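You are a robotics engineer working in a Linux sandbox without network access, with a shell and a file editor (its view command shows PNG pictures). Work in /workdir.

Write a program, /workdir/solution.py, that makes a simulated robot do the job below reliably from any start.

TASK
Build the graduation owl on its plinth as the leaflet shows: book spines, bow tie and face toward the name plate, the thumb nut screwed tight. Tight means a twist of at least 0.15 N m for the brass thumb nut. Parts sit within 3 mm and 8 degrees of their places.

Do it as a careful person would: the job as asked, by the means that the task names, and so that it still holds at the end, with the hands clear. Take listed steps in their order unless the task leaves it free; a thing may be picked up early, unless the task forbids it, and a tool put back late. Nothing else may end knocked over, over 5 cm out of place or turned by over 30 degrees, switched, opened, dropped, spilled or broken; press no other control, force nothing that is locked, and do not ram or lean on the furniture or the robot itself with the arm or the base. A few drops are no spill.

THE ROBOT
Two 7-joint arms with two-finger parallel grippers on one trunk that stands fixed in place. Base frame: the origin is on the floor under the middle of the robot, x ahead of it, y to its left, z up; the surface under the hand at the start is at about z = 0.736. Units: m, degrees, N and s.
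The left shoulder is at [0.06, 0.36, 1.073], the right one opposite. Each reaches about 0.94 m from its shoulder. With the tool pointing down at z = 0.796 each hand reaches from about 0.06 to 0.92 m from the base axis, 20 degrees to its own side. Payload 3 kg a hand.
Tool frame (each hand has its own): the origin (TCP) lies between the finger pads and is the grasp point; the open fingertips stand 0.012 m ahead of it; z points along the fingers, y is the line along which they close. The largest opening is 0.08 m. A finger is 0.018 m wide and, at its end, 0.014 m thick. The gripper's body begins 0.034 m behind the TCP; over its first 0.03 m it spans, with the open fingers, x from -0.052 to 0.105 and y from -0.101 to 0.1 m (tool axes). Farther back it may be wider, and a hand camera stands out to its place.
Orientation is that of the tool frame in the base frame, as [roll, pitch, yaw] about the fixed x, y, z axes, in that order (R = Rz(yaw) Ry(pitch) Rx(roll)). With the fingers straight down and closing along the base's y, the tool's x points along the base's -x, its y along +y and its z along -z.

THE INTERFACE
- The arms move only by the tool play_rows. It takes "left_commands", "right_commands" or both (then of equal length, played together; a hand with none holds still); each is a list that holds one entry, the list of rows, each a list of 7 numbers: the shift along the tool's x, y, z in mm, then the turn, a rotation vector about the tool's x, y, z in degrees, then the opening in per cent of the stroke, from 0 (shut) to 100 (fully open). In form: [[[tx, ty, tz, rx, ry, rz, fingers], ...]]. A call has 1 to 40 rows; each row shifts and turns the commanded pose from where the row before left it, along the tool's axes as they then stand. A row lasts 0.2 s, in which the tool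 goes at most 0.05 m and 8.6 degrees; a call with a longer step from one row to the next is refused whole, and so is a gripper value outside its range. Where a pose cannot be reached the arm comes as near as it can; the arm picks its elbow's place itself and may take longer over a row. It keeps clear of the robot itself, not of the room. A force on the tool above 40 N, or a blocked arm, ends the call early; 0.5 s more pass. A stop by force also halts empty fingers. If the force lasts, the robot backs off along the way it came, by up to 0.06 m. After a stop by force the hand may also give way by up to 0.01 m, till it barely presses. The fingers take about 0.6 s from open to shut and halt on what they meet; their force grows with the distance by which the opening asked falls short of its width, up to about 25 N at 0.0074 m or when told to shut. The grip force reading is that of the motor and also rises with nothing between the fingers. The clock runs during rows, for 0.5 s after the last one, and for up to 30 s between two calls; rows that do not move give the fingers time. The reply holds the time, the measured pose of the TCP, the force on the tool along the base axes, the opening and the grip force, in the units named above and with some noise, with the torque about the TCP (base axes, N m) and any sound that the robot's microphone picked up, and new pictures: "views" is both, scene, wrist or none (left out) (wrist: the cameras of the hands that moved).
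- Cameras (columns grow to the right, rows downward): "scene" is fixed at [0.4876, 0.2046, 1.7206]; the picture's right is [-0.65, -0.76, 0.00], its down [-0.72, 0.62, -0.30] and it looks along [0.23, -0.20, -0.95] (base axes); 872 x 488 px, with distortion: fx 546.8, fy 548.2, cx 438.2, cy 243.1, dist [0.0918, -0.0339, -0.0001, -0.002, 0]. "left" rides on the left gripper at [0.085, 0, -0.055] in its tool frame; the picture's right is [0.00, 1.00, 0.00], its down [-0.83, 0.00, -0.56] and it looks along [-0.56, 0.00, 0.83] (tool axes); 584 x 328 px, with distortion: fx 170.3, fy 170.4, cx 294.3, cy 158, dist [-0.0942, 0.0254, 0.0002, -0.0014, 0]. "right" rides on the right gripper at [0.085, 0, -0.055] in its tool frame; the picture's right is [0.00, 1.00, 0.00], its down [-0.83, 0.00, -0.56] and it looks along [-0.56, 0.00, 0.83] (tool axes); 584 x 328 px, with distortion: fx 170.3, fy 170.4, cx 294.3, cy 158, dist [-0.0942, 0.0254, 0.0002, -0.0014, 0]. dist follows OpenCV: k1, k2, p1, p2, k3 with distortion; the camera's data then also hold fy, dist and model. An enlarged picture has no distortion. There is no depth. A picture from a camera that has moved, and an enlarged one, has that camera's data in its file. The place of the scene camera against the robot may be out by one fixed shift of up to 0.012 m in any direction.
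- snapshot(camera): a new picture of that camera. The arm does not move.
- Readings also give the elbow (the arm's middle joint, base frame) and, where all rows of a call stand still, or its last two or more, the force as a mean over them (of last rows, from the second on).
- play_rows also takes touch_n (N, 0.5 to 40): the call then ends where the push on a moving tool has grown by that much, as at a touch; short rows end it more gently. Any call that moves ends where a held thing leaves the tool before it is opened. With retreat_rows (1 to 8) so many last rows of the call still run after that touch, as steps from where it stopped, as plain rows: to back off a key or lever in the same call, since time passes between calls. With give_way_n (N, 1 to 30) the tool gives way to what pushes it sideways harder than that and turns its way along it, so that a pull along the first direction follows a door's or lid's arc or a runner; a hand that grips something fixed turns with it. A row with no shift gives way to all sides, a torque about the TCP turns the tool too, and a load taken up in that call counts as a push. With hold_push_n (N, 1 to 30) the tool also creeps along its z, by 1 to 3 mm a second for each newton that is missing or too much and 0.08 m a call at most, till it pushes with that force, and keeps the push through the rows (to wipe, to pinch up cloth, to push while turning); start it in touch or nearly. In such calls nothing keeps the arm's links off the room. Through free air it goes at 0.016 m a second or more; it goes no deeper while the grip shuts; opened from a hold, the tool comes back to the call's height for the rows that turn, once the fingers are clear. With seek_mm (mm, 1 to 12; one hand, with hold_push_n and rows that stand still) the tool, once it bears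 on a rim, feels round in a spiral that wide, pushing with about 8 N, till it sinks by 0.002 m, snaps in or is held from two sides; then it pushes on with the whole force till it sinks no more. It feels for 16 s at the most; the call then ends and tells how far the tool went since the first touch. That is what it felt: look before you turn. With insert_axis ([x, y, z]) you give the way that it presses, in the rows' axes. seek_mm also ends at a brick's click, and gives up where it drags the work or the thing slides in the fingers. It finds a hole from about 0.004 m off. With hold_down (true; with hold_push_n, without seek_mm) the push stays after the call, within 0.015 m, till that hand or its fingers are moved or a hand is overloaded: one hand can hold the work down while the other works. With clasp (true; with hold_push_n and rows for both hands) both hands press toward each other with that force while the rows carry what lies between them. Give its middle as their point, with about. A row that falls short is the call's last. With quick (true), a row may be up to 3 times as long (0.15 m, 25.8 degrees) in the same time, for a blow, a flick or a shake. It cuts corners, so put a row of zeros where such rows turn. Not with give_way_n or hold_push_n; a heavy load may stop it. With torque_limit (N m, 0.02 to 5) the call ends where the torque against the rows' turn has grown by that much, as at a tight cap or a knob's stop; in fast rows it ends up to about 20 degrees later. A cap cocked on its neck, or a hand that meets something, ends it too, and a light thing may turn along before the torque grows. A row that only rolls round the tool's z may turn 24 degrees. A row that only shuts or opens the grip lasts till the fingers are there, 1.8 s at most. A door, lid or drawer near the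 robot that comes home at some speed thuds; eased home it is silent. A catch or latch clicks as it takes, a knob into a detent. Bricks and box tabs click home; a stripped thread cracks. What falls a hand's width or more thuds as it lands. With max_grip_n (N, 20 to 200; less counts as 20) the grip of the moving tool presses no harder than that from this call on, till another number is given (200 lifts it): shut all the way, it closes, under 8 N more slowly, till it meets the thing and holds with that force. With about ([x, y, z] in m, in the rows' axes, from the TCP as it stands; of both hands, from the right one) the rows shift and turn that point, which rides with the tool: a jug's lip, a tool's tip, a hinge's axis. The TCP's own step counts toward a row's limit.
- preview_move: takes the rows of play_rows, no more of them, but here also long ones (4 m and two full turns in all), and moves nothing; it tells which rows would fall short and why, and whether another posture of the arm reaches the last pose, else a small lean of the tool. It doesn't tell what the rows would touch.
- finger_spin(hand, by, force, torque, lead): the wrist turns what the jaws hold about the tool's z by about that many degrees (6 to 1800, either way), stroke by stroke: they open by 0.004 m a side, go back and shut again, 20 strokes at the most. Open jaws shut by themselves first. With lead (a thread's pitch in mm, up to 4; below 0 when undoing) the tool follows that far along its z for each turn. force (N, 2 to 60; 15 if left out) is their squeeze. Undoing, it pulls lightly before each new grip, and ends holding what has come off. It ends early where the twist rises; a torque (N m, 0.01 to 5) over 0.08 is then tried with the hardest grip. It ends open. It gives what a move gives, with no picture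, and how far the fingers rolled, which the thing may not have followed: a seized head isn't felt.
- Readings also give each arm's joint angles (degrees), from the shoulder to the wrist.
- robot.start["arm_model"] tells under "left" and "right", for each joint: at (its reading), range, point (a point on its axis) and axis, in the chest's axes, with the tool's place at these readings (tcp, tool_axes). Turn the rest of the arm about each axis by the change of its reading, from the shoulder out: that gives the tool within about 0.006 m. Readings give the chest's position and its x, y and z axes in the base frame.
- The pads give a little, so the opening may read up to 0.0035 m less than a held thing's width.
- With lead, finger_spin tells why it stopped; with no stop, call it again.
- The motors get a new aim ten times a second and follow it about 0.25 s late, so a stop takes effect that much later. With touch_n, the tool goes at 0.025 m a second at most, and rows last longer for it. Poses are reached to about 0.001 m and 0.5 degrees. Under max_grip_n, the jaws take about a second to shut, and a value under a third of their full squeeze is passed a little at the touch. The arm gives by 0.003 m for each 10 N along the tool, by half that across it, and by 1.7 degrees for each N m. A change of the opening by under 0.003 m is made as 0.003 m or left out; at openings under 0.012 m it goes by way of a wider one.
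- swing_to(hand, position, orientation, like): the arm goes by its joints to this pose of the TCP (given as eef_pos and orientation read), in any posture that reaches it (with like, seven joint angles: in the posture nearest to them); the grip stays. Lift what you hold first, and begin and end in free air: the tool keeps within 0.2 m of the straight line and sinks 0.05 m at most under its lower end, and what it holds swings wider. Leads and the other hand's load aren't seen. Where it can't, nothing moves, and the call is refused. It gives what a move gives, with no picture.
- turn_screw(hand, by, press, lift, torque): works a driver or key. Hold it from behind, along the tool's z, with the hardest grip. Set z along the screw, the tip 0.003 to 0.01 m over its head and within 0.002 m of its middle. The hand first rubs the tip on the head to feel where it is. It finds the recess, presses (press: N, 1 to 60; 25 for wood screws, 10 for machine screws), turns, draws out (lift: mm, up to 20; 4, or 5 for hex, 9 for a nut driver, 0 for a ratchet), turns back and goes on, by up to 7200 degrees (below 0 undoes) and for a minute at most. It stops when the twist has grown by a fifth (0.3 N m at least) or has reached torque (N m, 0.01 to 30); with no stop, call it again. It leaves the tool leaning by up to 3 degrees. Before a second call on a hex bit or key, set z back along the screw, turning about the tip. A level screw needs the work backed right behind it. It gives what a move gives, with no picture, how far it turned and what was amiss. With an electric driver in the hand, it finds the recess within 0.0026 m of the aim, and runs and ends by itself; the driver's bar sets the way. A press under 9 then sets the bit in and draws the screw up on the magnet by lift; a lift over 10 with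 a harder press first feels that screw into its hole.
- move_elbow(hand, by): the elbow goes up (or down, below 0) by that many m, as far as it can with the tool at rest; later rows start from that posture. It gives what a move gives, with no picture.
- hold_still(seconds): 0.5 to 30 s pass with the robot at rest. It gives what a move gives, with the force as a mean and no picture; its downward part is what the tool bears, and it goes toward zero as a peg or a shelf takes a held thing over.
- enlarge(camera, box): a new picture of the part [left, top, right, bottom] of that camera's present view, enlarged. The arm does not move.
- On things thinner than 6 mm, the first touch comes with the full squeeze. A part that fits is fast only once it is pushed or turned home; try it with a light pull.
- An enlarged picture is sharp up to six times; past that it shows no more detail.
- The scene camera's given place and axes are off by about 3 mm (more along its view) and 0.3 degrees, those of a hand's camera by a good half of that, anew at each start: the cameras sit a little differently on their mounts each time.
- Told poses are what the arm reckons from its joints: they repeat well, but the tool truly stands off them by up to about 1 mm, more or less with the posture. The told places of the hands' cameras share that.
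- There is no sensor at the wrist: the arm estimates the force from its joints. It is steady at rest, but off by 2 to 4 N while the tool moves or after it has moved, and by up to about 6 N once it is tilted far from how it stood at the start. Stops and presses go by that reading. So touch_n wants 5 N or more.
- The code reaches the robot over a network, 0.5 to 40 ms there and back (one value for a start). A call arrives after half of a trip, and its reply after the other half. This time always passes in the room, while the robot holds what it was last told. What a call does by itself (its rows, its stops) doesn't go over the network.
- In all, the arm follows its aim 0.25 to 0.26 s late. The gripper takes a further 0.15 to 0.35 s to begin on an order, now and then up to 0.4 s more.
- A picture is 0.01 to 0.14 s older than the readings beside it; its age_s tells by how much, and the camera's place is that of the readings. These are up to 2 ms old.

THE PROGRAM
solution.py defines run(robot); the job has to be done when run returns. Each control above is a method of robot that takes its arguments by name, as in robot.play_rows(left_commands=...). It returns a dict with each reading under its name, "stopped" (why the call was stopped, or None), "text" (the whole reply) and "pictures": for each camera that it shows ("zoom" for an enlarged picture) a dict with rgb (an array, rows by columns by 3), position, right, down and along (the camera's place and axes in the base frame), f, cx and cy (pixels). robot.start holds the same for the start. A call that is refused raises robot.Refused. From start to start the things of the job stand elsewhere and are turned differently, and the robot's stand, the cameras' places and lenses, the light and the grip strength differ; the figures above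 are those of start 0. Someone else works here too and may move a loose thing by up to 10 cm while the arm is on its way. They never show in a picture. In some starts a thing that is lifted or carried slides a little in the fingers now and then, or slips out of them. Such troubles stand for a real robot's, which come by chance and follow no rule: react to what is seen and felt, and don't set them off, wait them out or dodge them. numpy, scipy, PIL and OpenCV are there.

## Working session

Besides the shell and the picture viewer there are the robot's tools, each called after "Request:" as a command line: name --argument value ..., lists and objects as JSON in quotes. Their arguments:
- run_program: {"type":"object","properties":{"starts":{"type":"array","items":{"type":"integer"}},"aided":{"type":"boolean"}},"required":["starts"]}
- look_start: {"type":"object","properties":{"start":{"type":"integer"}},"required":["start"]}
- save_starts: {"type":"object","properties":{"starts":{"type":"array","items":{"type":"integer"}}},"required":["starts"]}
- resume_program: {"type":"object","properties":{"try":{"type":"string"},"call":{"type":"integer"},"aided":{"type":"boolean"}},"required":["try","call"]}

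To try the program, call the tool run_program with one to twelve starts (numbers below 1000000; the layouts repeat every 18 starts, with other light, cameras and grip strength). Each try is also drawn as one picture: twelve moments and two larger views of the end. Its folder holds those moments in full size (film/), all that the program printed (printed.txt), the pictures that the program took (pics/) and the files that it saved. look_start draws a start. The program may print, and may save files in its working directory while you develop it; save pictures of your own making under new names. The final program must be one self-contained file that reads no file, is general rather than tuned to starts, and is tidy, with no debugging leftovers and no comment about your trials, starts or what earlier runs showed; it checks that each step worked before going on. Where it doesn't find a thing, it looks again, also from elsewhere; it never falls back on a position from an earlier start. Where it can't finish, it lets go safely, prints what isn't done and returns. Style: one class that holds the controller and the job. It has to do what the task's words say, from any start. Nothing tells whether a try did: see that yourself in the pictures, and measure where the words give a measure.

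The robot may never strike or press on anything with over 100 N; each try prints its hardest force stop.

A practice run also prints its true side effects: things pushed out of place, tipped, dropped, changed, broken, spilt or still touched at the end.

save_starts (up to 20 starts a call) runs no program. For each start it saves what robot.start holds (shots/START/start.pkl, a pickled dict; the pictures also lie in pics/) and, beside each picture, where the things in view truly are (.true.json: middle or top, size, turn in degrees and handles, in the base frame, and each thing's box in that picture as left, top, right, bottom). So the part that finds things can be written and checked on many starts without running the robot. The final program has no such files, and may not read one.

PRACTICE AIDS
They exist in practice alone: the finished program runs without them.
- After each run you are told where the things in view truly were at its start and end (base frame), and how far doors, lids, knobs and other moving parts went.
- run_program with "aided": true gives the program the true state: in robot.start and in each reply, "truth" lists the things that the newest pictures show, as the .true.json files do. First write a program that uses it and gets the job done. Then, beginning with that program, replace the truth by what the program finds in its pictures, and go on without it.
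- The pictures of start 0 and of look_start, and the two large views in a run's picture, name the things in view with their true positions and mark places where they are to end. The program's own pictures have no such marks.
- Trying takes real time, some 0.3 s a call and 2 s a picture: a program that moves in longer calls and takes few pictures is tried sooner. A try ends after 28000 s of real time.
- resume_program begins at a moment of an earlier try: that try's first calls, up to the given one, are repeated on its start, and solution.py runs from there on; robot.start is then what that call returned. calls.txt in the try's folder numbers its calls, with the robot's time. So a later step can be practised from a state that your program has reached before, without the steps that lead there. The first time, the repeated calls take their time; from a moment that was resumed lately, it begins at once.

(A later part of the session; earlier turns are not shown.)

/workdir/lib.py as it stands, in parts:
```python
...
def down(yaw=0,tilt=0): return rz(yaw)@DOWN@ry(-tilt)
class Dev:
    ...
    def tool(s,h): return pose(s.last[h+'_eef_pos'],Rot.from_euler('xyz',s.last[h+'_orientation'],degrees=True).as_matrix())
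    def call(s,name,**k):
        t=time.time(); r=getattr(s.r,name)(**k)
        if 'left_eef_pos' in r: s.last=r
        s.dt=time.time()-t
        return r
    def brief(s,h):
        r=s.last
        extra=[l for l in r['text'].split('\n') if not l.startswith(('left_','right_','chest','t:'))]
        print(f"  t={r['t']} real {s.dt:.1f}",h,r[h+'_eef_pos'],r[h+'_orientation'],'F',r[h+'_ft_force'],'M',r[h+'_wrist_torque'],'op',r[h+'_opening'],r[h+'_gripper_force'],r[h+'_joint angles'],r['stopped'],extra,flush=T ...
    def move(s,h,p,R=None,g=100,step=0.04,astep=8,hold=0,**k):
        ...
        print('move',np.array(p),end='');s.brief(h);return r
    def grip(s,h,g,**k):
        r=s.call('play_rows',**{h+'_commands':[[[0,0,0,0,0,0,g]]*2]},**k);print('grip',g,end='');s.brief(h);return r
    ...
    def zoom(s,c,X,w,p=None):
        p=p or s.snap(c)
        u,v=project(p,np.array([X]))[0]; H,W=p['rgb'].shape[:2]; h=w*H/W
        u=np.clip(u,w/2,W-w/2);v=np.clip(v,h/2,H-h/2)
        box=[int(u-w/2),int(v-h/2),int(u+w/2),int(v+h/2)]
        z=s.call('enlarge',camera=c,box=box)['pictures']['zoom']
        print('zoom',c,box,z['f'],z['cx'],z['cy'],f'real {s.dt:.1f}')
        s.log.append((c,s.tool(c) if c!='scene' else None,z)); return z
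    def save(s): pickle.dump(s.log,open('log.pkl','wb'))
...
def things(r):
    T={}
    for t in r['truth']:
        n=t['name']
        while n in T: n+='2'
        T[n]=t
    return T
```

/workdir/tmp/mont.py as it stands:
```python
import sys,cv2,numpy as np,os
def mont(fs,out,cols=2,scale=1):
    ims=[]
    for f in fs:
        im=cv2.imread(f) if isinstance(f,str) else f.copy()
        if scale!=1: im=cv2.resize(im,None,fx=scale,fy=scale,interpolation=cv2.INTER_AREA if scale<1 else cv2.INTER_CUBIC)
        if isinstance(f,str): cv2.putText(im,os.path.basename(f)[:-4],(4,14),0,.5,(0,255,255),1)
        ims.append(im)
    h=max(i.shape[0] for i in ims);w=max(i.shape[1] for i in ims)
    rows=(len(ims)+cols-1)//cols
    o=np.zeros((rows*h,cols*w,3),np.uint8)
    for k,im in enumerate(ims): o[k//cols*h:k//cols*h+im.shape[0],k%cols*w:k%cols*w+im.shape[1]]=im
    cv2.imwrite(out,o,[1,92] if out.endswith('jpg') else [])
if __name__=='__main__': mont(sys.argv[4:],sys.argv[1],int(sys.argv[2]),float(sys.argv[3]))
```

View /workdir/tmp/a.jpg

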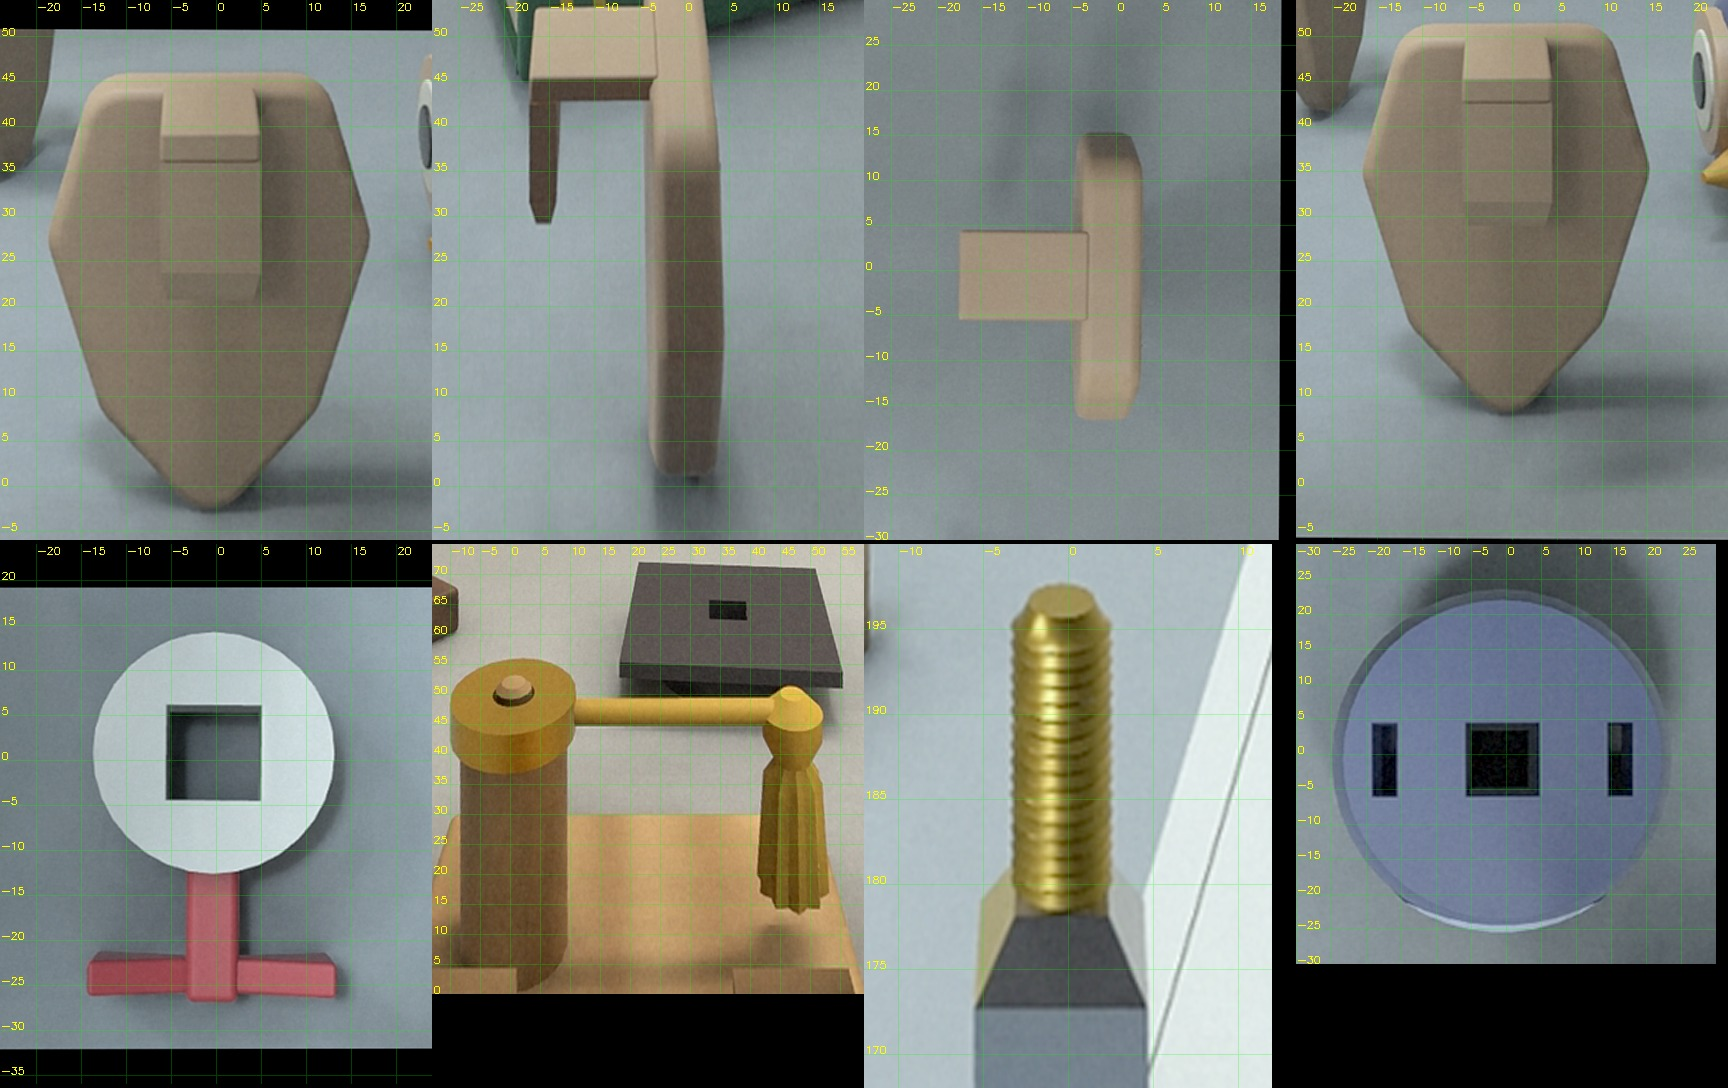

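View /workdir/tmp/b.jpg

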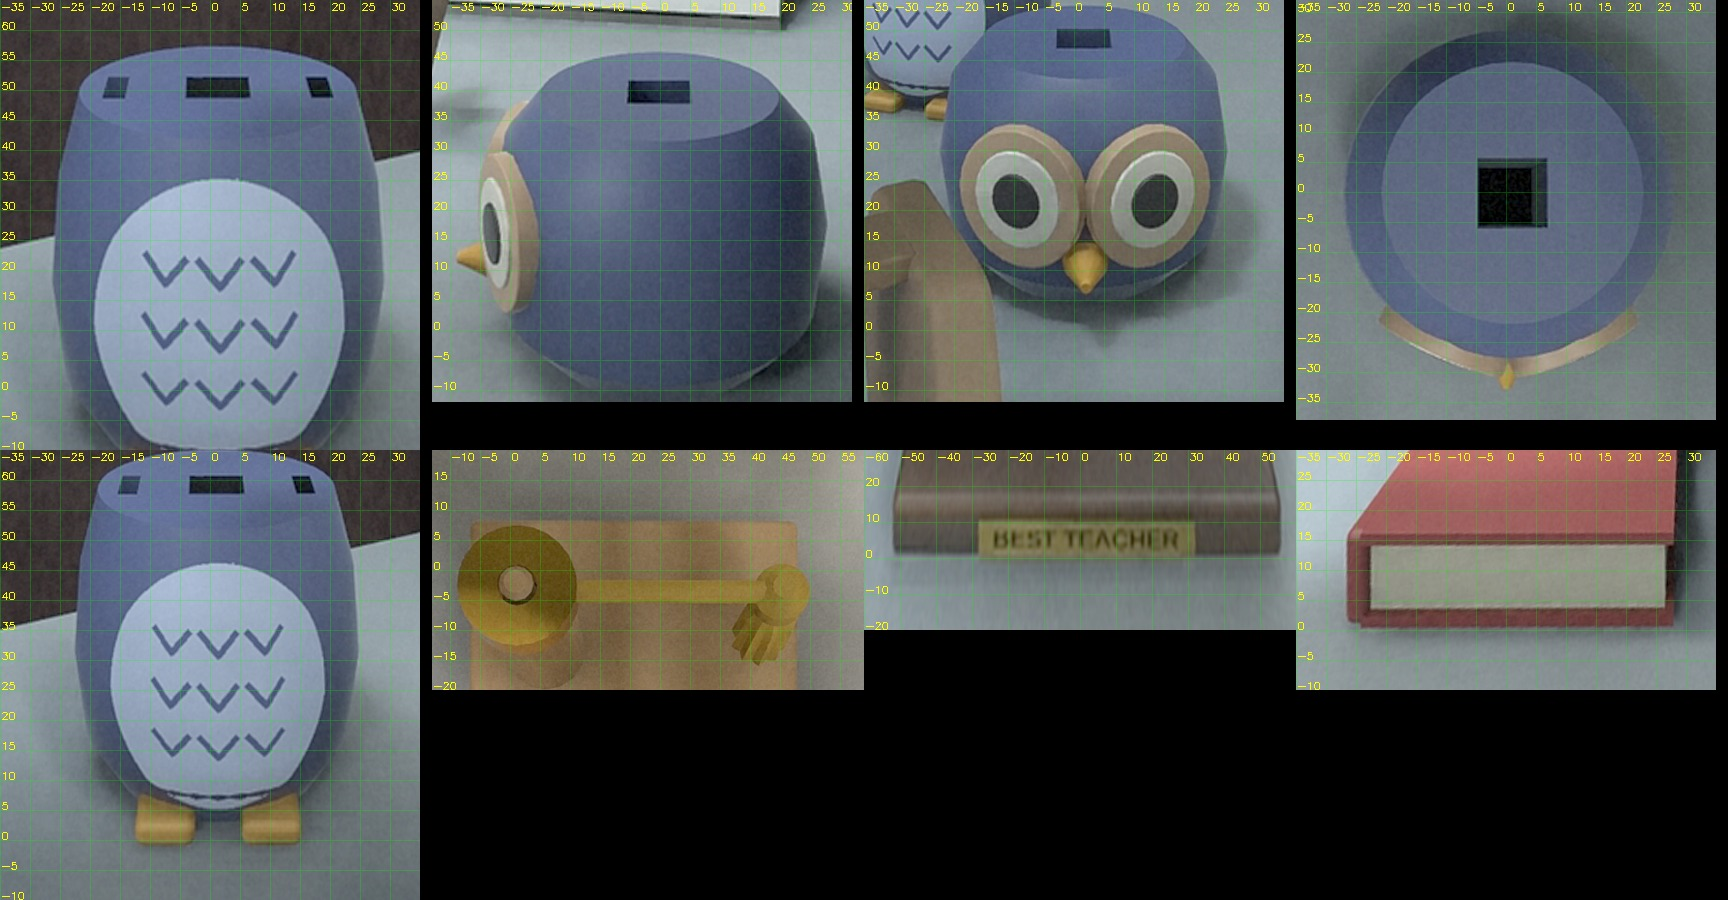

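```bash
cd /workdir; python3 - <<'E'
s=open('lib.py').read()
s=s.replace("extra=[l for l in r['text'].split('\\n') if not l.startswith(('left_','right_','chest','t:'))]","extra=[l for l in r['text'].split('\\n') if not l.startswith(('left_','right_','chest','t:')) and 'joints allow' not in l]")
s=s.replace("    def grip(s,h,g,**k):","""    def tr(s,*names):
        r=s.r.snapshot(camera='left');T=things(r)
        for n in names: print('   TRUE',T.get(n))
        return T
    def fine(s,h,p,R,g,n=2):
        for i in range(n): s.move(h,p,R,g)
    def grip(s,h,g,**k):""")
open('lib.py','w').write(s)
E
cat > solution.py <<'E'
import sys; sys.path.insert(0,'/workdir')
from lib import *
def run(robot):
    d=Dev(robot); Z=0.731; h='left'
    for dx in (0.3,0.3,0.3,0.3,0,-0.3,-0.3,-0.3,-0.3,-0.3,5,0,0,-5,0,30,0,-30,0):
        d.call('play_rows',left_commands=[[[dx,dx,dx,0,0,0,100]]]);print(dx,end='');d.brief(h)
    R=down(-46)
    d.fine(h,[0.8,0.178,0.96],R,40)
    d.move(h,[0.8,0.178,0.900],R,g=40)
    d.grip(h,0)
    d.move(h,[0.8,0.178,0.91],R,g=0)
    R=down(-16);PX,PY=0.73,0.17
    d.fine(h,[PX,PY,0.91],R,0)
    d.move(h,[PX,PY,0.898],R,g=0,touch_n=8)
    d.grip(h,50)
    PX,PY=d.last['left_eef_pos'][:2]
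    d.move(h,[PX,PY,1.0],R,g=50)
    def job(name,xy,y0,y1,zg,zrel):
        print(name)
        R=down(y0)
        d.move(h,[*xy,0.98],R);d.fine(h,[*xy,Z+zg+0.04],R,100);d.move(h,[*xy,Z+zg],R,step=0.02);d.move(h,[*xy,Z+zg],R)
        d.grip(h,0);d.move(h,[*xy,0.99],R,g=0)
        R=down(y1)
        d.move(h,[PX,PY,0.99],R,g=0);d.fine(h,[PX,PY,Z+0.201+zg],R,0)
        d.zoom(h,[PX,PY,Z+0.17],330)
        d.move(h,[PX,PY,Z+zrel],R,g=0,touch_n=6)
        d.grip(h,100)
        d.move(h,[PX,PY,0.98],R)
        d.tr(name,'owl plinth')
    job('red wooden book',(0.554,0.433),12,-106,0.0135,0.166)
    job('green wooden book',(0.713,0.283),4,74,0.0135,0.166)
    job('blue wooden book',(0.582,0.283),-82,-106,0.0135,0.166)
    job('owl body',(0.666,0.517),40,-45,0.036,0.166)
    # stand a wing up elsewhere
    xy=np.array([0.774,0.37])+0.007*np.array([np.cos(np.radians(-49)),np.sin(np.radians(-49))])
    R=down(-49)
    d.move(h,[*xy,0.98],R,g=65);d.fine(h,[*xy,Z+0.075],R,65);d.fine(h,[*xy,Z+0.032],R,65)
    d.zoom(h,[*xy,Z+0.03],200)
    d.grip(h,0)
    d.zoom(h,[*xy,Z+0.03],200)
    d.move(h,[*xy,Z+0.1],R,g=0); d.tr('owl wing','owl wing2')
    xy=[0.60,0.48];R=down(0)
    d.move(h,[*xy,Z+0.1],R,g=0);d.fine(h,[*xy,Z+0.036],R,0)
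    d.move(h,[*xy,Z+0.029],R,g=0,touch_n=5,step=0.001)
    d.tr('owl wing','owl wing2')
    d.grip(h,65)
    d.move(h,[*xy,Z+0.1],R,g=65)
    d.call('hold_still',seconds=2)
    d.zoom(h,[*xy,Z+0.03],200)
    d.tr('owl wing','owl wing2')
    d.save()
E
```

```text
(no output)
```

Request:
run_program --starts '[9]' --aided true

```text
start 9: the program crashed; ended at 11 s after 16 calls; force stops 0; side effects: none; picture: runs/005_start9/film.png
truly, at the start (base frame, m): owl plinth middle [0.8, 0.178, 0.829], turned -136.0 degrees; red wooden book middle [0.554, 0.433, 0.739], turned 12.0 degrees; green wooden book middle [0.713, 0.283, 0.739], turned -176.0 degrees; blue wooden book middle [0.582, 0.283, 0.739], turned -82.0 degrees; owl body middle [0.666, 0.517, 0.757], turned -21.0 degrees; owl wing middle [0.669, 0.356, 0.754], turned 24.0 degrees; owl wing middle [0.774, 0.37, 0.754], turned -49.0 degrees; bow tie collar middle [0.616, 0.169, 0.737], turned 61.0 degrees; owl head middle [0.697, 0.432, 0.751], turned -3.0 degrees; mortarboard middle [0.763, 0.032, 0.739], turned 169.0 degrees; gold tassel middle [0.669, 0.067, 0.767], turned -96.0 degrees; brass thumb nut middle [0.669, -0.037, 0.738], turned -47.0 degrees; crayon box middle [0.601, -0.157, 0.744], turned -86.0 degrees; raisin box middle [0.612, -0.251, 0.744], turned -83.0 degrees; wing stand middle [0.635, 0.072, 0.76], turned -96.0 degrees; sticker box middle [0.623, -0.345, 0.744], turned -80.0 degrees
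truly, at the end (base frame, m): owl plinth middle [0.8, 0.178, 0.829], turned -136.0 degrees; red wooden book middle [0.554, 0.433, 0.739], turned 12.0 degrees; green wooden book middle [0.713, 0.283, 0.739], turned -176.0 degrees; blue wooden book middle [0.582, 0.283, 0.739], turned -82.0 degrees; owl body middle [0.666, 0.517, 0.757], turned -21.0 degrees; owl wing middle [0.669, 0.356, 0.754], turned 24.0 degrees; owl wing middle [0.774, 0.37, 0.754], turned -49.0 degrees; bow tie collar middle [0.616, 0.169, 0.737], turned 61.0 degrees; owl head middle [0.697, 0.432, 0.751], turned -3.0 degrees; mortarboard middle [0.763, 0.032, 0.739], turned 169.0 degrees; gold tassel middle [0.669, 0.067, 0.767], turned -96.0 degrees; brass thumb nut middle [0.669, -0.037, 0.738], turned -47.0 degrees; crayon box middle [0.601, -0.157, 0.744], turned -86.0 degrees; raisin box middle [0.612, -0.251, 0.744], turned -83.0 degrees; wing stand middle [0.635, 0.072, 0.76], turned -96.0 degrees; sticker box middle [0.623, -0.345, 0.744], turned -80.0 degrees
, -180.0] F [0.3, -0.2, 0.7] M [0.15, 0.01, -0.17] op 0.08 0.0 [-5.1, -9.4, 1.6, 136.2, 0.2, 53.1, -3.7] None []
-0.3  t=5.4 real 0.3 left [0.5341, 0.3893, 1.0273] [179.9, 0.1, -180.0] F [0.6, -0.2, 0.6] M [0.16, 0.03, -0.17] op 0.08 0.1 [-5.1, -9.4, 1.6, 136.2, 0.2, 53.1, -3.7] None []
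-0.3  t=6.1 real 0.6 left [0.5347, 0.3885, 1.0285] [179.9, 0.1, -180.0] F [0.2, 0.5, -0.1] M [0.07, 0.01, -0.15] op 0.08 0.1 [-5.1, -9.4, 1.6, 136.0, 0.3, 53.3, -3.6] None []
-0.3  t=6.8 real 0.3 left [0.5346, 0.3885, 1.0284] [179.9, 0.1, -180.0] F [0.5, 0.3, -0.2] M [0.08, 0.03, -0.15] op 0.08 0.1 [-5.1, -9.4, 1.6, 136.0, 0.3, 53.3, -3.6] None []
-0.3  t=7.5 real 0.3 left [0.5346, 0.3885, 1.0284] [179.9, 0.1, -180.0] F [0.2, 0.3, -0.1] M [0.08, 0.01, -0.14] op 0.08 0.2 [-5.1, -9.4, 1.6, 136.0, 0.3, 53.3, -3.6] None []
5  t=8.2 real 0.3 left [0.5303, 0.3931, 1.0245] [180.0, 0.1, -180.0] F [1.6, 0.3, 0.6] M [-0.09, 0.2, -0.19] op 0.08 0.0 [-5.3, -9.8, 1.3, 137.1, 0.2, 52.5, -4.2] None []
0  t=8.9 real 0.3 left [0.5302, 0.3933, 1.0235] [179.9, 0.1, -180.0] F [1.4, 0.4, 0.9] M [-0.09, 0.14, -0.16] op 0.08 0.0 [-5.3, -9.7, 1.3, 137.1, 0.2, 52.5, -4.2] None []
0  t=9.6 real 0.3 left [0.5303, 0.3932, 1.0235] [179.9, 0.1, -180.0] F [1.5, 0.4, 0.8] M [-0.09, 0.15, -0.16] op 0.08 0.1 [-5.3, -9.7, 1.3, 137.1, 0.2, 52.5, -4.2] None []
-5  t=10.3 real 0.3 left [0.5349, 0.3884, 1.028] [179.9, 0.1, -180.0] F [0.7, 1.5, 0.2] M [-0.08, 0.07, -0.16] op 0.08 0.0 [-5.0, -9.3, 1.6, 136.0, 0.2, 53.3, -3.5] None []
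0  t=11.0 real 0.3 left [0.5351, 0.3882, 1.0289] [179.9, 0.1, -180.0] F [1.2, 1.2, -0.1] M [-0.1, 0.08, -0.18] op 0.08 0.1 [-5.0, -9.4, 1.6, 135.9, 0.3, 53.4, -3.6] None []
Traceback (most recent call last):
  File "solution.py", line 6, in run
    d.call('play_rows',left_commands=[[[dx,dx,dx,0,0,0,100]]]);print(dx,end='');d.brief(h)
    ~~~~~~^^^^^^^^^^^^^^^^^^^^^^^^^^^^^^^^^^^^^^^^^^^^^^^^^^^^
  File "/workdir/lib.py", line 16, in call
    t=time.time(); r=getattr(s.r,name)(**k)
                     ~~~~~~~~~~~~~~~~~^^^^^
Refused: row 1 steps farther than a row can; nothing moved
```

```bash
cd /workdir; cut -c1-330 runs/005_start9/printed.txt | sed 's/ real [0-9.]* left//; s/ M \[[^]]*\]//; s/\(op [0-9.]* [0-9.]*\) \[[^]]*\]/\1/; s/ None \[\]//'; python3 tmp/mont.py tmp/a.jpg 3 0.9 runs/005_start9/pics/*zoom.png
```

```text
0.3  t=1.2 [0.5347, 0.3885, 1.0284] [179.9, 0.1, -180.0] F [0.0, 0.0, 0.0] op 0.08 0.1
0.3  t=1.9 [0.5342, 0.3895, 1.0285] [179.9, 0.1, -180.0] F [0.2, -0.1, -0.2] op 0.08 0.1
0.3  t=2.6 [0.5341, 0.3893, 1.0272] [179.9, 0.1, -180.0] F [0.5, -0.3, 0.6] op 0.08 0.0
0.3  t=3.3 [0.5341, 0.3893, 1.0273] [179.9, 0.1, -180.0] F [0.5, -0.1, 0.7] op 0.08 0.0
0  t=4.0 [0.5341, 0.3893, 1.0273] [179.9, 0.1, -180.0] F [0.3, -0.3, 0.7] op 0.08 0.1
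-0.3  t=4.7 [0.5341, 0.3893, 1.0273] [179.9, 0.1, -180.0] F [0.3, -0.2, 0.7] op 0.08 0.0
-0.3  t=5.4 [0.5341, 0.3893, 1.0273] [179.9, 0.1, -180.0] F [0.6, -0.2, 0.6] op 0.08 0.1
-0.3  t=6.1 [0.5347, 0.3885, 1.0285] [179.9, 0.1, -180.0] F [0.2, 0.5, -0.1] op 0.08 0.1
-0.3  t=6.8 [0.5346, 0.3885, 1.0284] [179.9, 0.1, -180.0] F [0.5, 0.3, -0.2] op 0.08 0.1
-0.3  t=7.5 [0.5346, 0.3885, 1.0284] [179.9, 0.1, -180.0] F [0.2, 0.3, -0.1] op 0.08 0.2
5  t=8.2 [0.5303, 0.3931, 1.0245] [180.0, 0.1, -180.0] F [1.6, 0.3, 0.6] op 0.08 0.0
0  t=8.9 [0.5302, 0.3933, 1.0235] [179.9, 0.1, -180.0] F [1.4, 0.4, 0.9] op 0.08 0.0
0  t=9.6 [0.5303, 0.3932, 1.0235] [179.9, 0.1, -180.0] F [1.5, 0.4, 0.8] op 0.08 0.1
-5  t=10.3 [0.5349, 0.3884, 1.028] [179.9, 0.1, -180.0] F [0.7, 1.5, 0.2] op 0.08 0.0
0  t=11.0 [0.5351, 0.3882, 1.0289] [179.9, 0.1, -180.0] F [1.2, 1.2, -0.1] op 0.08 0.1
Traceback (most recent call last):
  File "solution.py", line 6, in run
    d.call('play_rows',left_commands=[[[dx,dx,dx,0,0,0,100]]]);print(dx,end='');d.brief(h)
    ~~~~~~^^^^^^^^^^^^^^^^^^^^^^^^^^^^^^^^^^^^^^^^^^^^^^^^^^^^
  File "/workdir/lib.py", line 16, in call
    t=time.time(); r=getattr(s.r,name)(**k)
                     ~~~~~~~~~~~~~~~~~^^^^^
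Refused: row 1 steps farther than a row can; nothing moved[ WARN:0@0.007] global loadsave.cpp:275 findDecoder imread_('runs/005_start9/pics/*zoom.png'): can't open/read file: check file path/integrity
Traceback (most recent call last):
  File "/workdir/tmp/mont.py", line 14, in <module>
    if __name__=='__main__': mont(sys.argv[4:],sys.argv[1],int(sys.argv[2]),float(sys.argv[3]))
                             ~~~~^^^^^^^^^^^^^^^^^^^^^^^^^^^^^^^^^^^^^^^^^^^^^^^^^^^^^^^^^^^^^^
  File "/workdir/tmp/mont.py", line 6, in mont
    if scale!=1: im=cv2.resize(im,None,fx=scale,fy=scale,interpolation=cv2.INTER_AREA if scale<1 else cv2.INTER_CUBIC)
                    ~~~~~~~~~~^^^^^^^^^^^^^^^^^^^^^^^^^^^^^^^^^^^^^^^^^^^^^^^^^^^^^^^^^^^^^^^^^^^^^^^^^^^^^^^^^^^^^^^^
cv2.error: OpenCV(4.12.0) /io/opencv/modules/imgproc/src/resize.cpp:4208: error: (-215:Assertion failed) !ssize.empty() in function 'resize'
```

View /workdir/tmp/a.jpg

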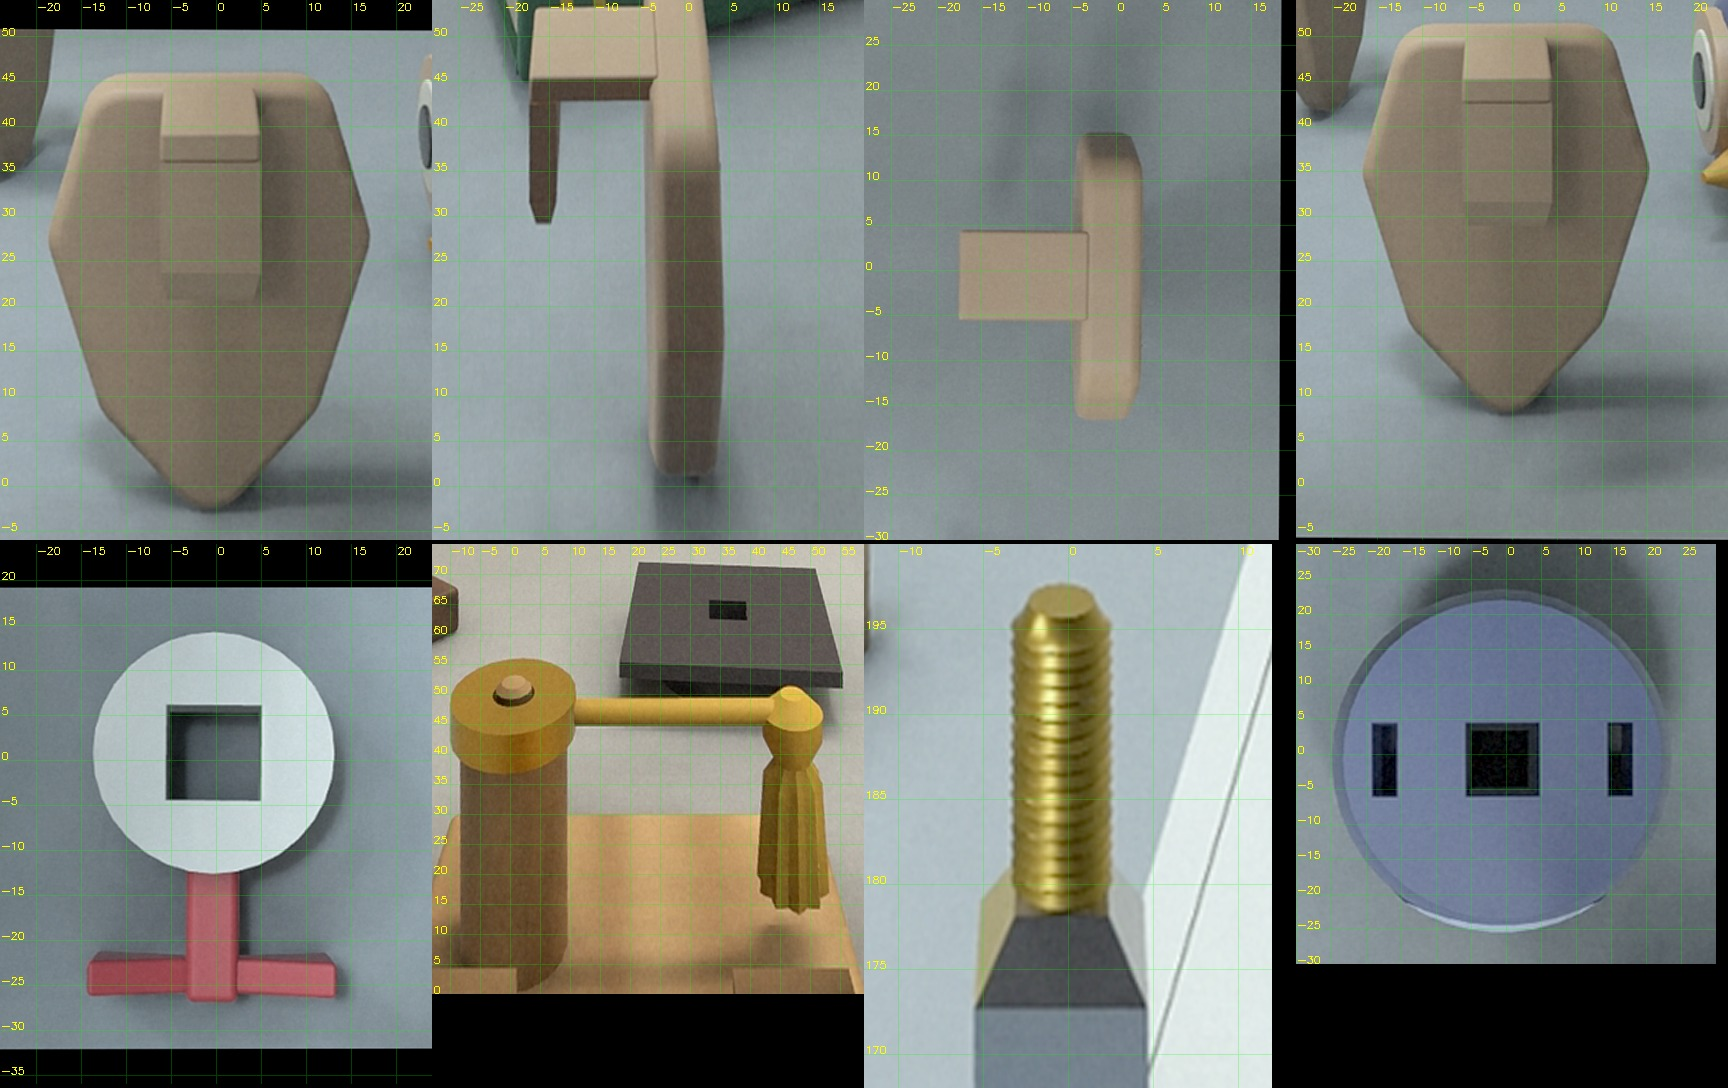

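```bash
cd /workdir; cp solution.py tmp/exp_phys.py; cat > solution.py <<'E'
import sys; sys.path.insert(0,'/workdir')
from lib import *
def run(robot):
    d=Dev(robot); rng=np.random.default_rng(0); H=('left','right')
    cmd={h:d.tool(h) for h in H}
    def rows(steps,**k):
        a={}
        for h in H:
            a[h+'_commands']=[[[*map(float,cmd[h][:3,:3].T@s),0,0,0,100] for s in steps[h]]]
            cmd[h][:3,3]+=np.sum(steps[h],0)/1000
        d.call('play_rows',**a,**k)
        if d.last['stopped']: print(d.last['stopped'])
        return [(d.tool(h)[:3,3]-cmd[h][:3,3])*1000 for h in H]
    rows({'left':[np.array([30,-35,0.])]*4,'right':[np.array([15,-15,5.])]*4})
    home={h:cmd[h][:3,3].copy() for h in H}
    res={}
    def rec(n,e): res.setdefault(n,[]).extend(e)
    z=np.zeros(3);dn=np.array([0,0,-1.])
    same=lambda L:{h:L for h in H}
    for i in range(8):
        def far(): return {h:(home[h]+rng.uniform(-.03,.03,3)-cmd[h][:3,3])*1000 for h in H}
        D=far();rec('a move',rows({h:[D[h]/3]*3 for h in H}))
        rec('a +1',rows(same([z])));rec('a +2',rows(same([z])));e=rows(same([z]*6));rec('a +long',e)
        rec('a down2 slow',rows(same([dn*.5]*4)));rec('a down4 slow',rows(same([dn*.5]*4)));rec('a down6 slow',rows(same([dn*.5]*4)))
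        D=far();w=np.array([.35,.3,.2,.08,.04,.02,.01,0]);rec('b ease',rows({h:[D[h]*x for x in w] for h in H}))
        rec('b down4 fast',rows(same([dn*2]*2)));rec('b down8 fast',rows(same([dn*2]*2)))
        P=[np.array([np.cos(k*2.1),np.sin(k*2.1),np.cos(k*2.1+1)])*2*(1-k/9) for k in range(10)]
        rec('c spiral',rows(same(list(np.diff([z]+P,axis=0)))))
        e=rows(same([z]));rec('c +1',e)
        tgt={h:cmd[h][:3,3].copy() for h in H}
        for k in range(3):
            rows({h:[(tgt[h]-d.tool(h)[:3,3])*1000,z] for h in H});rec('d corr%d'%k,[(d.tool(h)[:3,3]-tgt[h])*1000 for h in H])
    for n,e in res.items():
        e=np.array(e);print(f'{n:14}','mean',e.mean(0).round(2),'std',e.std(0).round(2),'max',abs(e).max(0).round(2))
    pickle.dump(res,open('res.pkl','wb'))
E
```

```text
(no output)
```

Request:
run_program --starts '[9]' --aided true

```text
start 9: the program ran to its end; ended at 148 s after 121 calls; force stops 0; side effects: none; picture: runs/006_start9/film.png
truly, at the start (base frame, m): owl plinth middle [0.8, 0.178, 0.829], turned -136.0 degrees; red wooden book middle [0.554, 0.433, 0.739], turned 12.0 degrees; green wooden book middle [0.713, 0.283, 0.739], turned -176.0 degrees; blue wooden book middle [0.582, 0.283, 0.739], turned -82.0 degrees; owl body middle [0.666, 0.517, 0.757], turned -21.0 degrees; owl wing middle [0.669, 0.356, 0.754], turned 24.0 degrees; owl wing middle [0.774, 0.37, 0.754], turned -49.0 degrees; bow tie collar middle [0.616, 0.169, 0.737], turned 61.0 degrees; owl head middle [0.697, 0.432, 0.751], turned -3.0 degrees; mortarboard middle [0.763, 0.032, 0.739], turned 169.0 degrees; gold tassel middle [0.669, 0.067, 0.767], turned -96.0 degrees; brass thumb nut middle [0.669, -0.037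, 0.738], turned -47.0 degrees; crayon box middle [0.601, -0.157, 0.744], turned -86.0 degrees; raisin box middle [0.612, -0.251, 0.744], turned -83.0 degrees; wing stand middle [0.635, 0.072, 0.76], turned -96.0 degrees; sticker box middle [0.623, -0.345, 0.744], turned -80.0 degrees
truly, at the end (base frame, m): owl plinth middle [0.8, 0.178, 0.829], turned -136.0 degrees; red wooden book middle [0.554, 0.433, 0.739], turned 12.0 degrees; green wooden book middle [0.713, 0.283, 0.739], turned -176.0 degrees; blue wooden book middle [0.582, 0.283, 0.739], turned -82.0 degrees; owl body middle [0.666, 0.517, 0.757], turned -21.0 degrees; owl wing middle [0.669, 0.356, 0.754], turned 24.0 degrees; owl wing middle [0.774, 0.37, 0.754], turned -49.0 degrees; bow tie collar middle [0.616, 0.169, 0.737], turned 61.0 degrees; owl head middle [0.697, 0.432, 0.751], turned -3.0 degrees; mortarboard middle [0.763, 0.032, 0.739], turned 169.0 degrees; gold tassel middle [0.669, 0.067, 0.767], turned -96.0 degrees; brass thumb nut middle [0.669, -0.037, 0.738], turned -47.0 degrees; crayon box middle [0.601, -0.157, 0.744], turned -86.0 degrees; raisin box middle [0.612, -0.251, 0.744], turned -83.0 degrees; wing stand middle [0.635, 0.072, 0.76], turned -96.0 degrees; owl leaflet middle [0.975, 0.27, 0.863], turned -83.0 degrees
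a move         mean [ 0.42  0.49 -0.24] std [0.38 0.46 0.42] max [1.26 1.22 1.17]
a +1           mean [ 0.27  0.5  -0.19] std [0.32 0.44 0.28] max [0.76 1.18 0.97]
a +2           mean [ 0.29  0.5  -0.18] std [0.32 0.42 0.31] max [0.76 1.18 1.07]
a +long        mean [ 0.29  0.5  -0.18] std [0.32 0.43 0.29] max [0.76 1.18 0.97]
a down2 slow   mean [ 0.33  0.49 -0.35] std [0.29 0.5  0.39] max [0.86 1.38 1.27]
a down4 slow   mean [ 0.31  0.45 -0.08] std [0.27 0.5  0.42] max [0.83 1.22 0.79]
a down6 slow   mean [ 0.24  0.47 -0.13] std [0.32 0.44 0.42] max [0.88 1.18 0.89]
b ease         mean [ 0.38  0.42 -0.17] std [0.25 0.47 0.36] max [0.73 1.34 0.73]
b down4 fast   mean [ 0.34  0.42 -0.28] std [0.32 0.37 0.42] max [0.84 1.14 1.48]
b down8 fast   mean [ 0.42  0.41 -0.06] std [0.35 0.39 0.35] max [0.93 1.14 0.71]
c spiral       mean [ 0.31  0.27 -0.23] std [0.28 0.54 0.31] max [0.66 1.17 0.78]
c +1           mean [ 0.3   0.29 -0.25] std [0.29 0.53 0.31] max [0.67 1.17 0.88]
d corr0        mean [ 0.23 -0.03  0.1 ] std [0.39 0.38 0.29] max [0.74 0.86 0.6 ]
d corr1        mean [-0.11  0.11 -0.07] std [0.46 0.45 0.53] max [0.91 0.95 0.94]
d corr2        mean [-0.02 -0.03  0.07] std [0.5  0.35 0.48] max [1.18 0.6  0.98]
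```

```bash
cd /workdir; grep -v "for dx in\|dx,dx,dx" tmp/exp_phys.py > solution.py
```

```text
(no output)
```

Request:
run_program --starts '[9]' --aided true

```text
start 9: the program ran to its end; ended at 105 s after 97 calls; force stops 1, the hardest at 56 N; side effects: none; picture: runs/007_start9/film.png
truly, at the start (base frame, m): owl plinth middle [0.8, 0.178, 0.829], turned -136.0 degrees; red wooden book middle [0.554, 0.433, 0.739], turned 12.0 degrees; green wooden book middle [0.713, 0.283, 0.739], turned -176.0 degrees; blue wooden book middle [0.582, 0.283, 0.739], turned -82.0 degrees; owl body middle [0.666, 0.517, 0.757], turned -21.0 degrees; owl wing middle [0.669, 0.356, 0.754], turned 24.0 degrees; owl wing middle [0.774, 0.37, 0.754], turned -49.0 degrees; bow tie collar middle [0.616, 0.169, 0.737], turned 61.0 degrees; owl head middle [0.697, 0.432, 0.751], turned -3.0 degrees; mortarboard middle [0.763, 0.032, 0.739], turned 169.0 degrees; gold tassel middle [0.669, 0.067, 0.767], turned -96.0 degrees; brass thumb nut middle [0.669, -0.037, 0.738], turned -47.0 degrees; crayon box middle [0.601, -0.157, 0.744], turned -86.0 degrees; raisin box middle [0.612, -0.251, 0.744], turned -83.0 degrees; wing stand middle [0.635, 0.072, 0.76], turned -96.0 degrees; sticker box middle [0.623, -0.345, 0.744], turned -80.0 degrees
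truly, at the end (base frame, m): owl plinth middle [0.734, 0.175, 0.829], turned -106.0 degrees; red wooden book middle [0.734, 0.175, 0.753], turned -105.0 degrees; green wooden book middle [0.779, 0.009, 0.739], turned 54.0 degrees; blue wooden book middle [0.627, -0.074, 0.739], turned 58.0 degrees; owl body middle [0.702, -0.028, 0.758], turned -158.0 degrees; owl wing middle [0.669, 0.356, 0.754], turned 24.0 degrees; owl wing middle [0.591, 0.505, 0.746], turned -1.0 degrees; bow tie collar middle [0.616, 0.169, 0.737], turned 61.0 degrees; owl head middle [0.697, 0.432, 0.751], turned -3.0 degrees; mortarboard middle [0.833, -0.019, 0.739], turned 142.0 degrees; gold tassel middle [0.668, 0.068, 0.767], turned -95.0 degrees; brass thumb nut middle [0.668, -0.037, 0.738], turned -47.0 degrees; crayon box middle [0.601, -0.157, 0.744], turned -86.0 degrees; raisin box middle [0.612, -0.251, 0.744], turned -83.0 degrees; wing stand middle [0.633, 0.072, 0.76], turned -96.0 degrees; sticker box middle [0.623, -0.345, 0.744], turned -80.0 degrees
, 0.0, 0.2] M [-0.04, 0.08, -0.11] op 0.0346 22.8 [0.1, 46.9, -0.6, 84.2, 0.9, 48.9, -49.6] None ['stops so far: 1, the hardest at 56 N']
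   TRUE {'name': 'owl wing', 'centre': [0.669, 0.356, 0.754], 'size': [0.021, 0.036, 0.047], 'yaw': 24.0, 'tilt': 0, 'foot_top_z': [0.731, 0.777]}
   TRUE {'name': 'owl wing', 'centre': [0.773, 0.369, 0.824], 'size': [0.021, 0.036, 0.047], 'yaw': -48.0, 'tilt': 0, 'foot_top_z': [0.8, 0.847]}
move [0.6   0.48  0.831]  t=97.3 real 1.6 left [0.6008, 0.4804, 0.8322] [-180.0, 0.2, 179.6] F [2.4, -1.2, -0.5] M [0.23, 0.19, -0.2] op 0.0346 22.9 [1.1, 24.2, -13.0, 126.2, 10.6, 30.4, -20.4] None ['stops so far: 1, the hardest at 56 N']
move [0.6   0.48  0.767]  t=98.2 real 0.8 left [0.6004, 0.4799, 0.7667] [-179.9, -0.2, -179.8] F [0.9, -1.7, 0.6] M [0.13, 0.02, -0.11] op 0.0346 23.2 [-1.3, 33.2, -9.9, 124.0, 13.6, 24.1, -21.9] None ['stops so far: 1, the hardest at 56 N']
move [0.6   0.48  0.767]  t=98.9 real 0.5 left [0.6001, 0.4803, 0.7664] [-179.9, -0.3, -179.9] F [1.5, -2.0, 0.8] M [0.24, 0.12, -0.03] op 0.0346 23.0 [-1.3, 33.2, -10.0, 124.0, 13.5, 24.0, -21.9] None ['stops so far: 1, the hardest at 56 N']
move [0.6  0.48 0.76]  t=100.8 real 1.4 left [0.5999, 0.4797, 0.7618] [179.9, 0.2, -179.9] F [1.1, -1.1, 4.0] M [0.09, 0.17, -0.14] op 0.0346 23.0 [-1.4, 33.8, -9.7, 124.2, 13.7, 22.8, -22.0] None ['stops so far: 1, the hardest at 56 N']
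   TRUE {'name': 'owl wing', 'centre': [0.669, 0.356, 0.754], 'size': [0.021, 0.036, 0.047], 'yaw': 24.0, 'tilt': 0, 'foot_top_z': [0.731, 0.777]}
   TRUE {'name': 'owl wing', 'centre': [0.592, 0.48, 0.754], 'size': [0.021, 0.036, 0.047], 'yaw': 1.0, 'tilt': 1, 'foot_top_z': [0.731, 0.778]}
grip 65  t=101.9 real 0.7 left [0.5996, 0.4799, 0.7607] [179.9, 0.2, -179.9] F [1.9, -1.0, 2.1] M [0.08, 0.2, -0.06] op 0.0516 0.0 [-1.4, 33.9, -9.7, 124.2, 13.8, 22.7, -22.0] None ['stops so far: 1, the hardest at 56 N']
move [0.6   0.48  0.831]  t=102.8 real 0.6 left [0.5996, 0.4804, 0.8303] [179.8, 0.2, -179.8] F [1.2, -0.8, 0.5] M [0.18, 0.21, -0.26] op 0.0516 0.0 [0.9, 24.2, -12.8, 126.6, 10.2, 29.9, -19.5] None ['stops so far: 1, the hardest at 56 N']
zoom left [193, 103, 393, 215] 477.1 294.9 160.7 real 0.2
   TRUE {'name': 'owl wing', 'centre': [0.669, 0.356, 0.754], 'size': [0.021, 0.036, 0.047], 'yaw': 24.0, 'tilt': 0, 'foot_top_z': [0.731, 0.777]}
   TRUE {'name': 'owl wing', 'centre': [0.591, 0.505, 0.746], 'size': [0.021, 0.036, 0.047], 'yaw': -1.0, 'tilt': 72, 'foot_top_z': [0.722, 0.77]}
```

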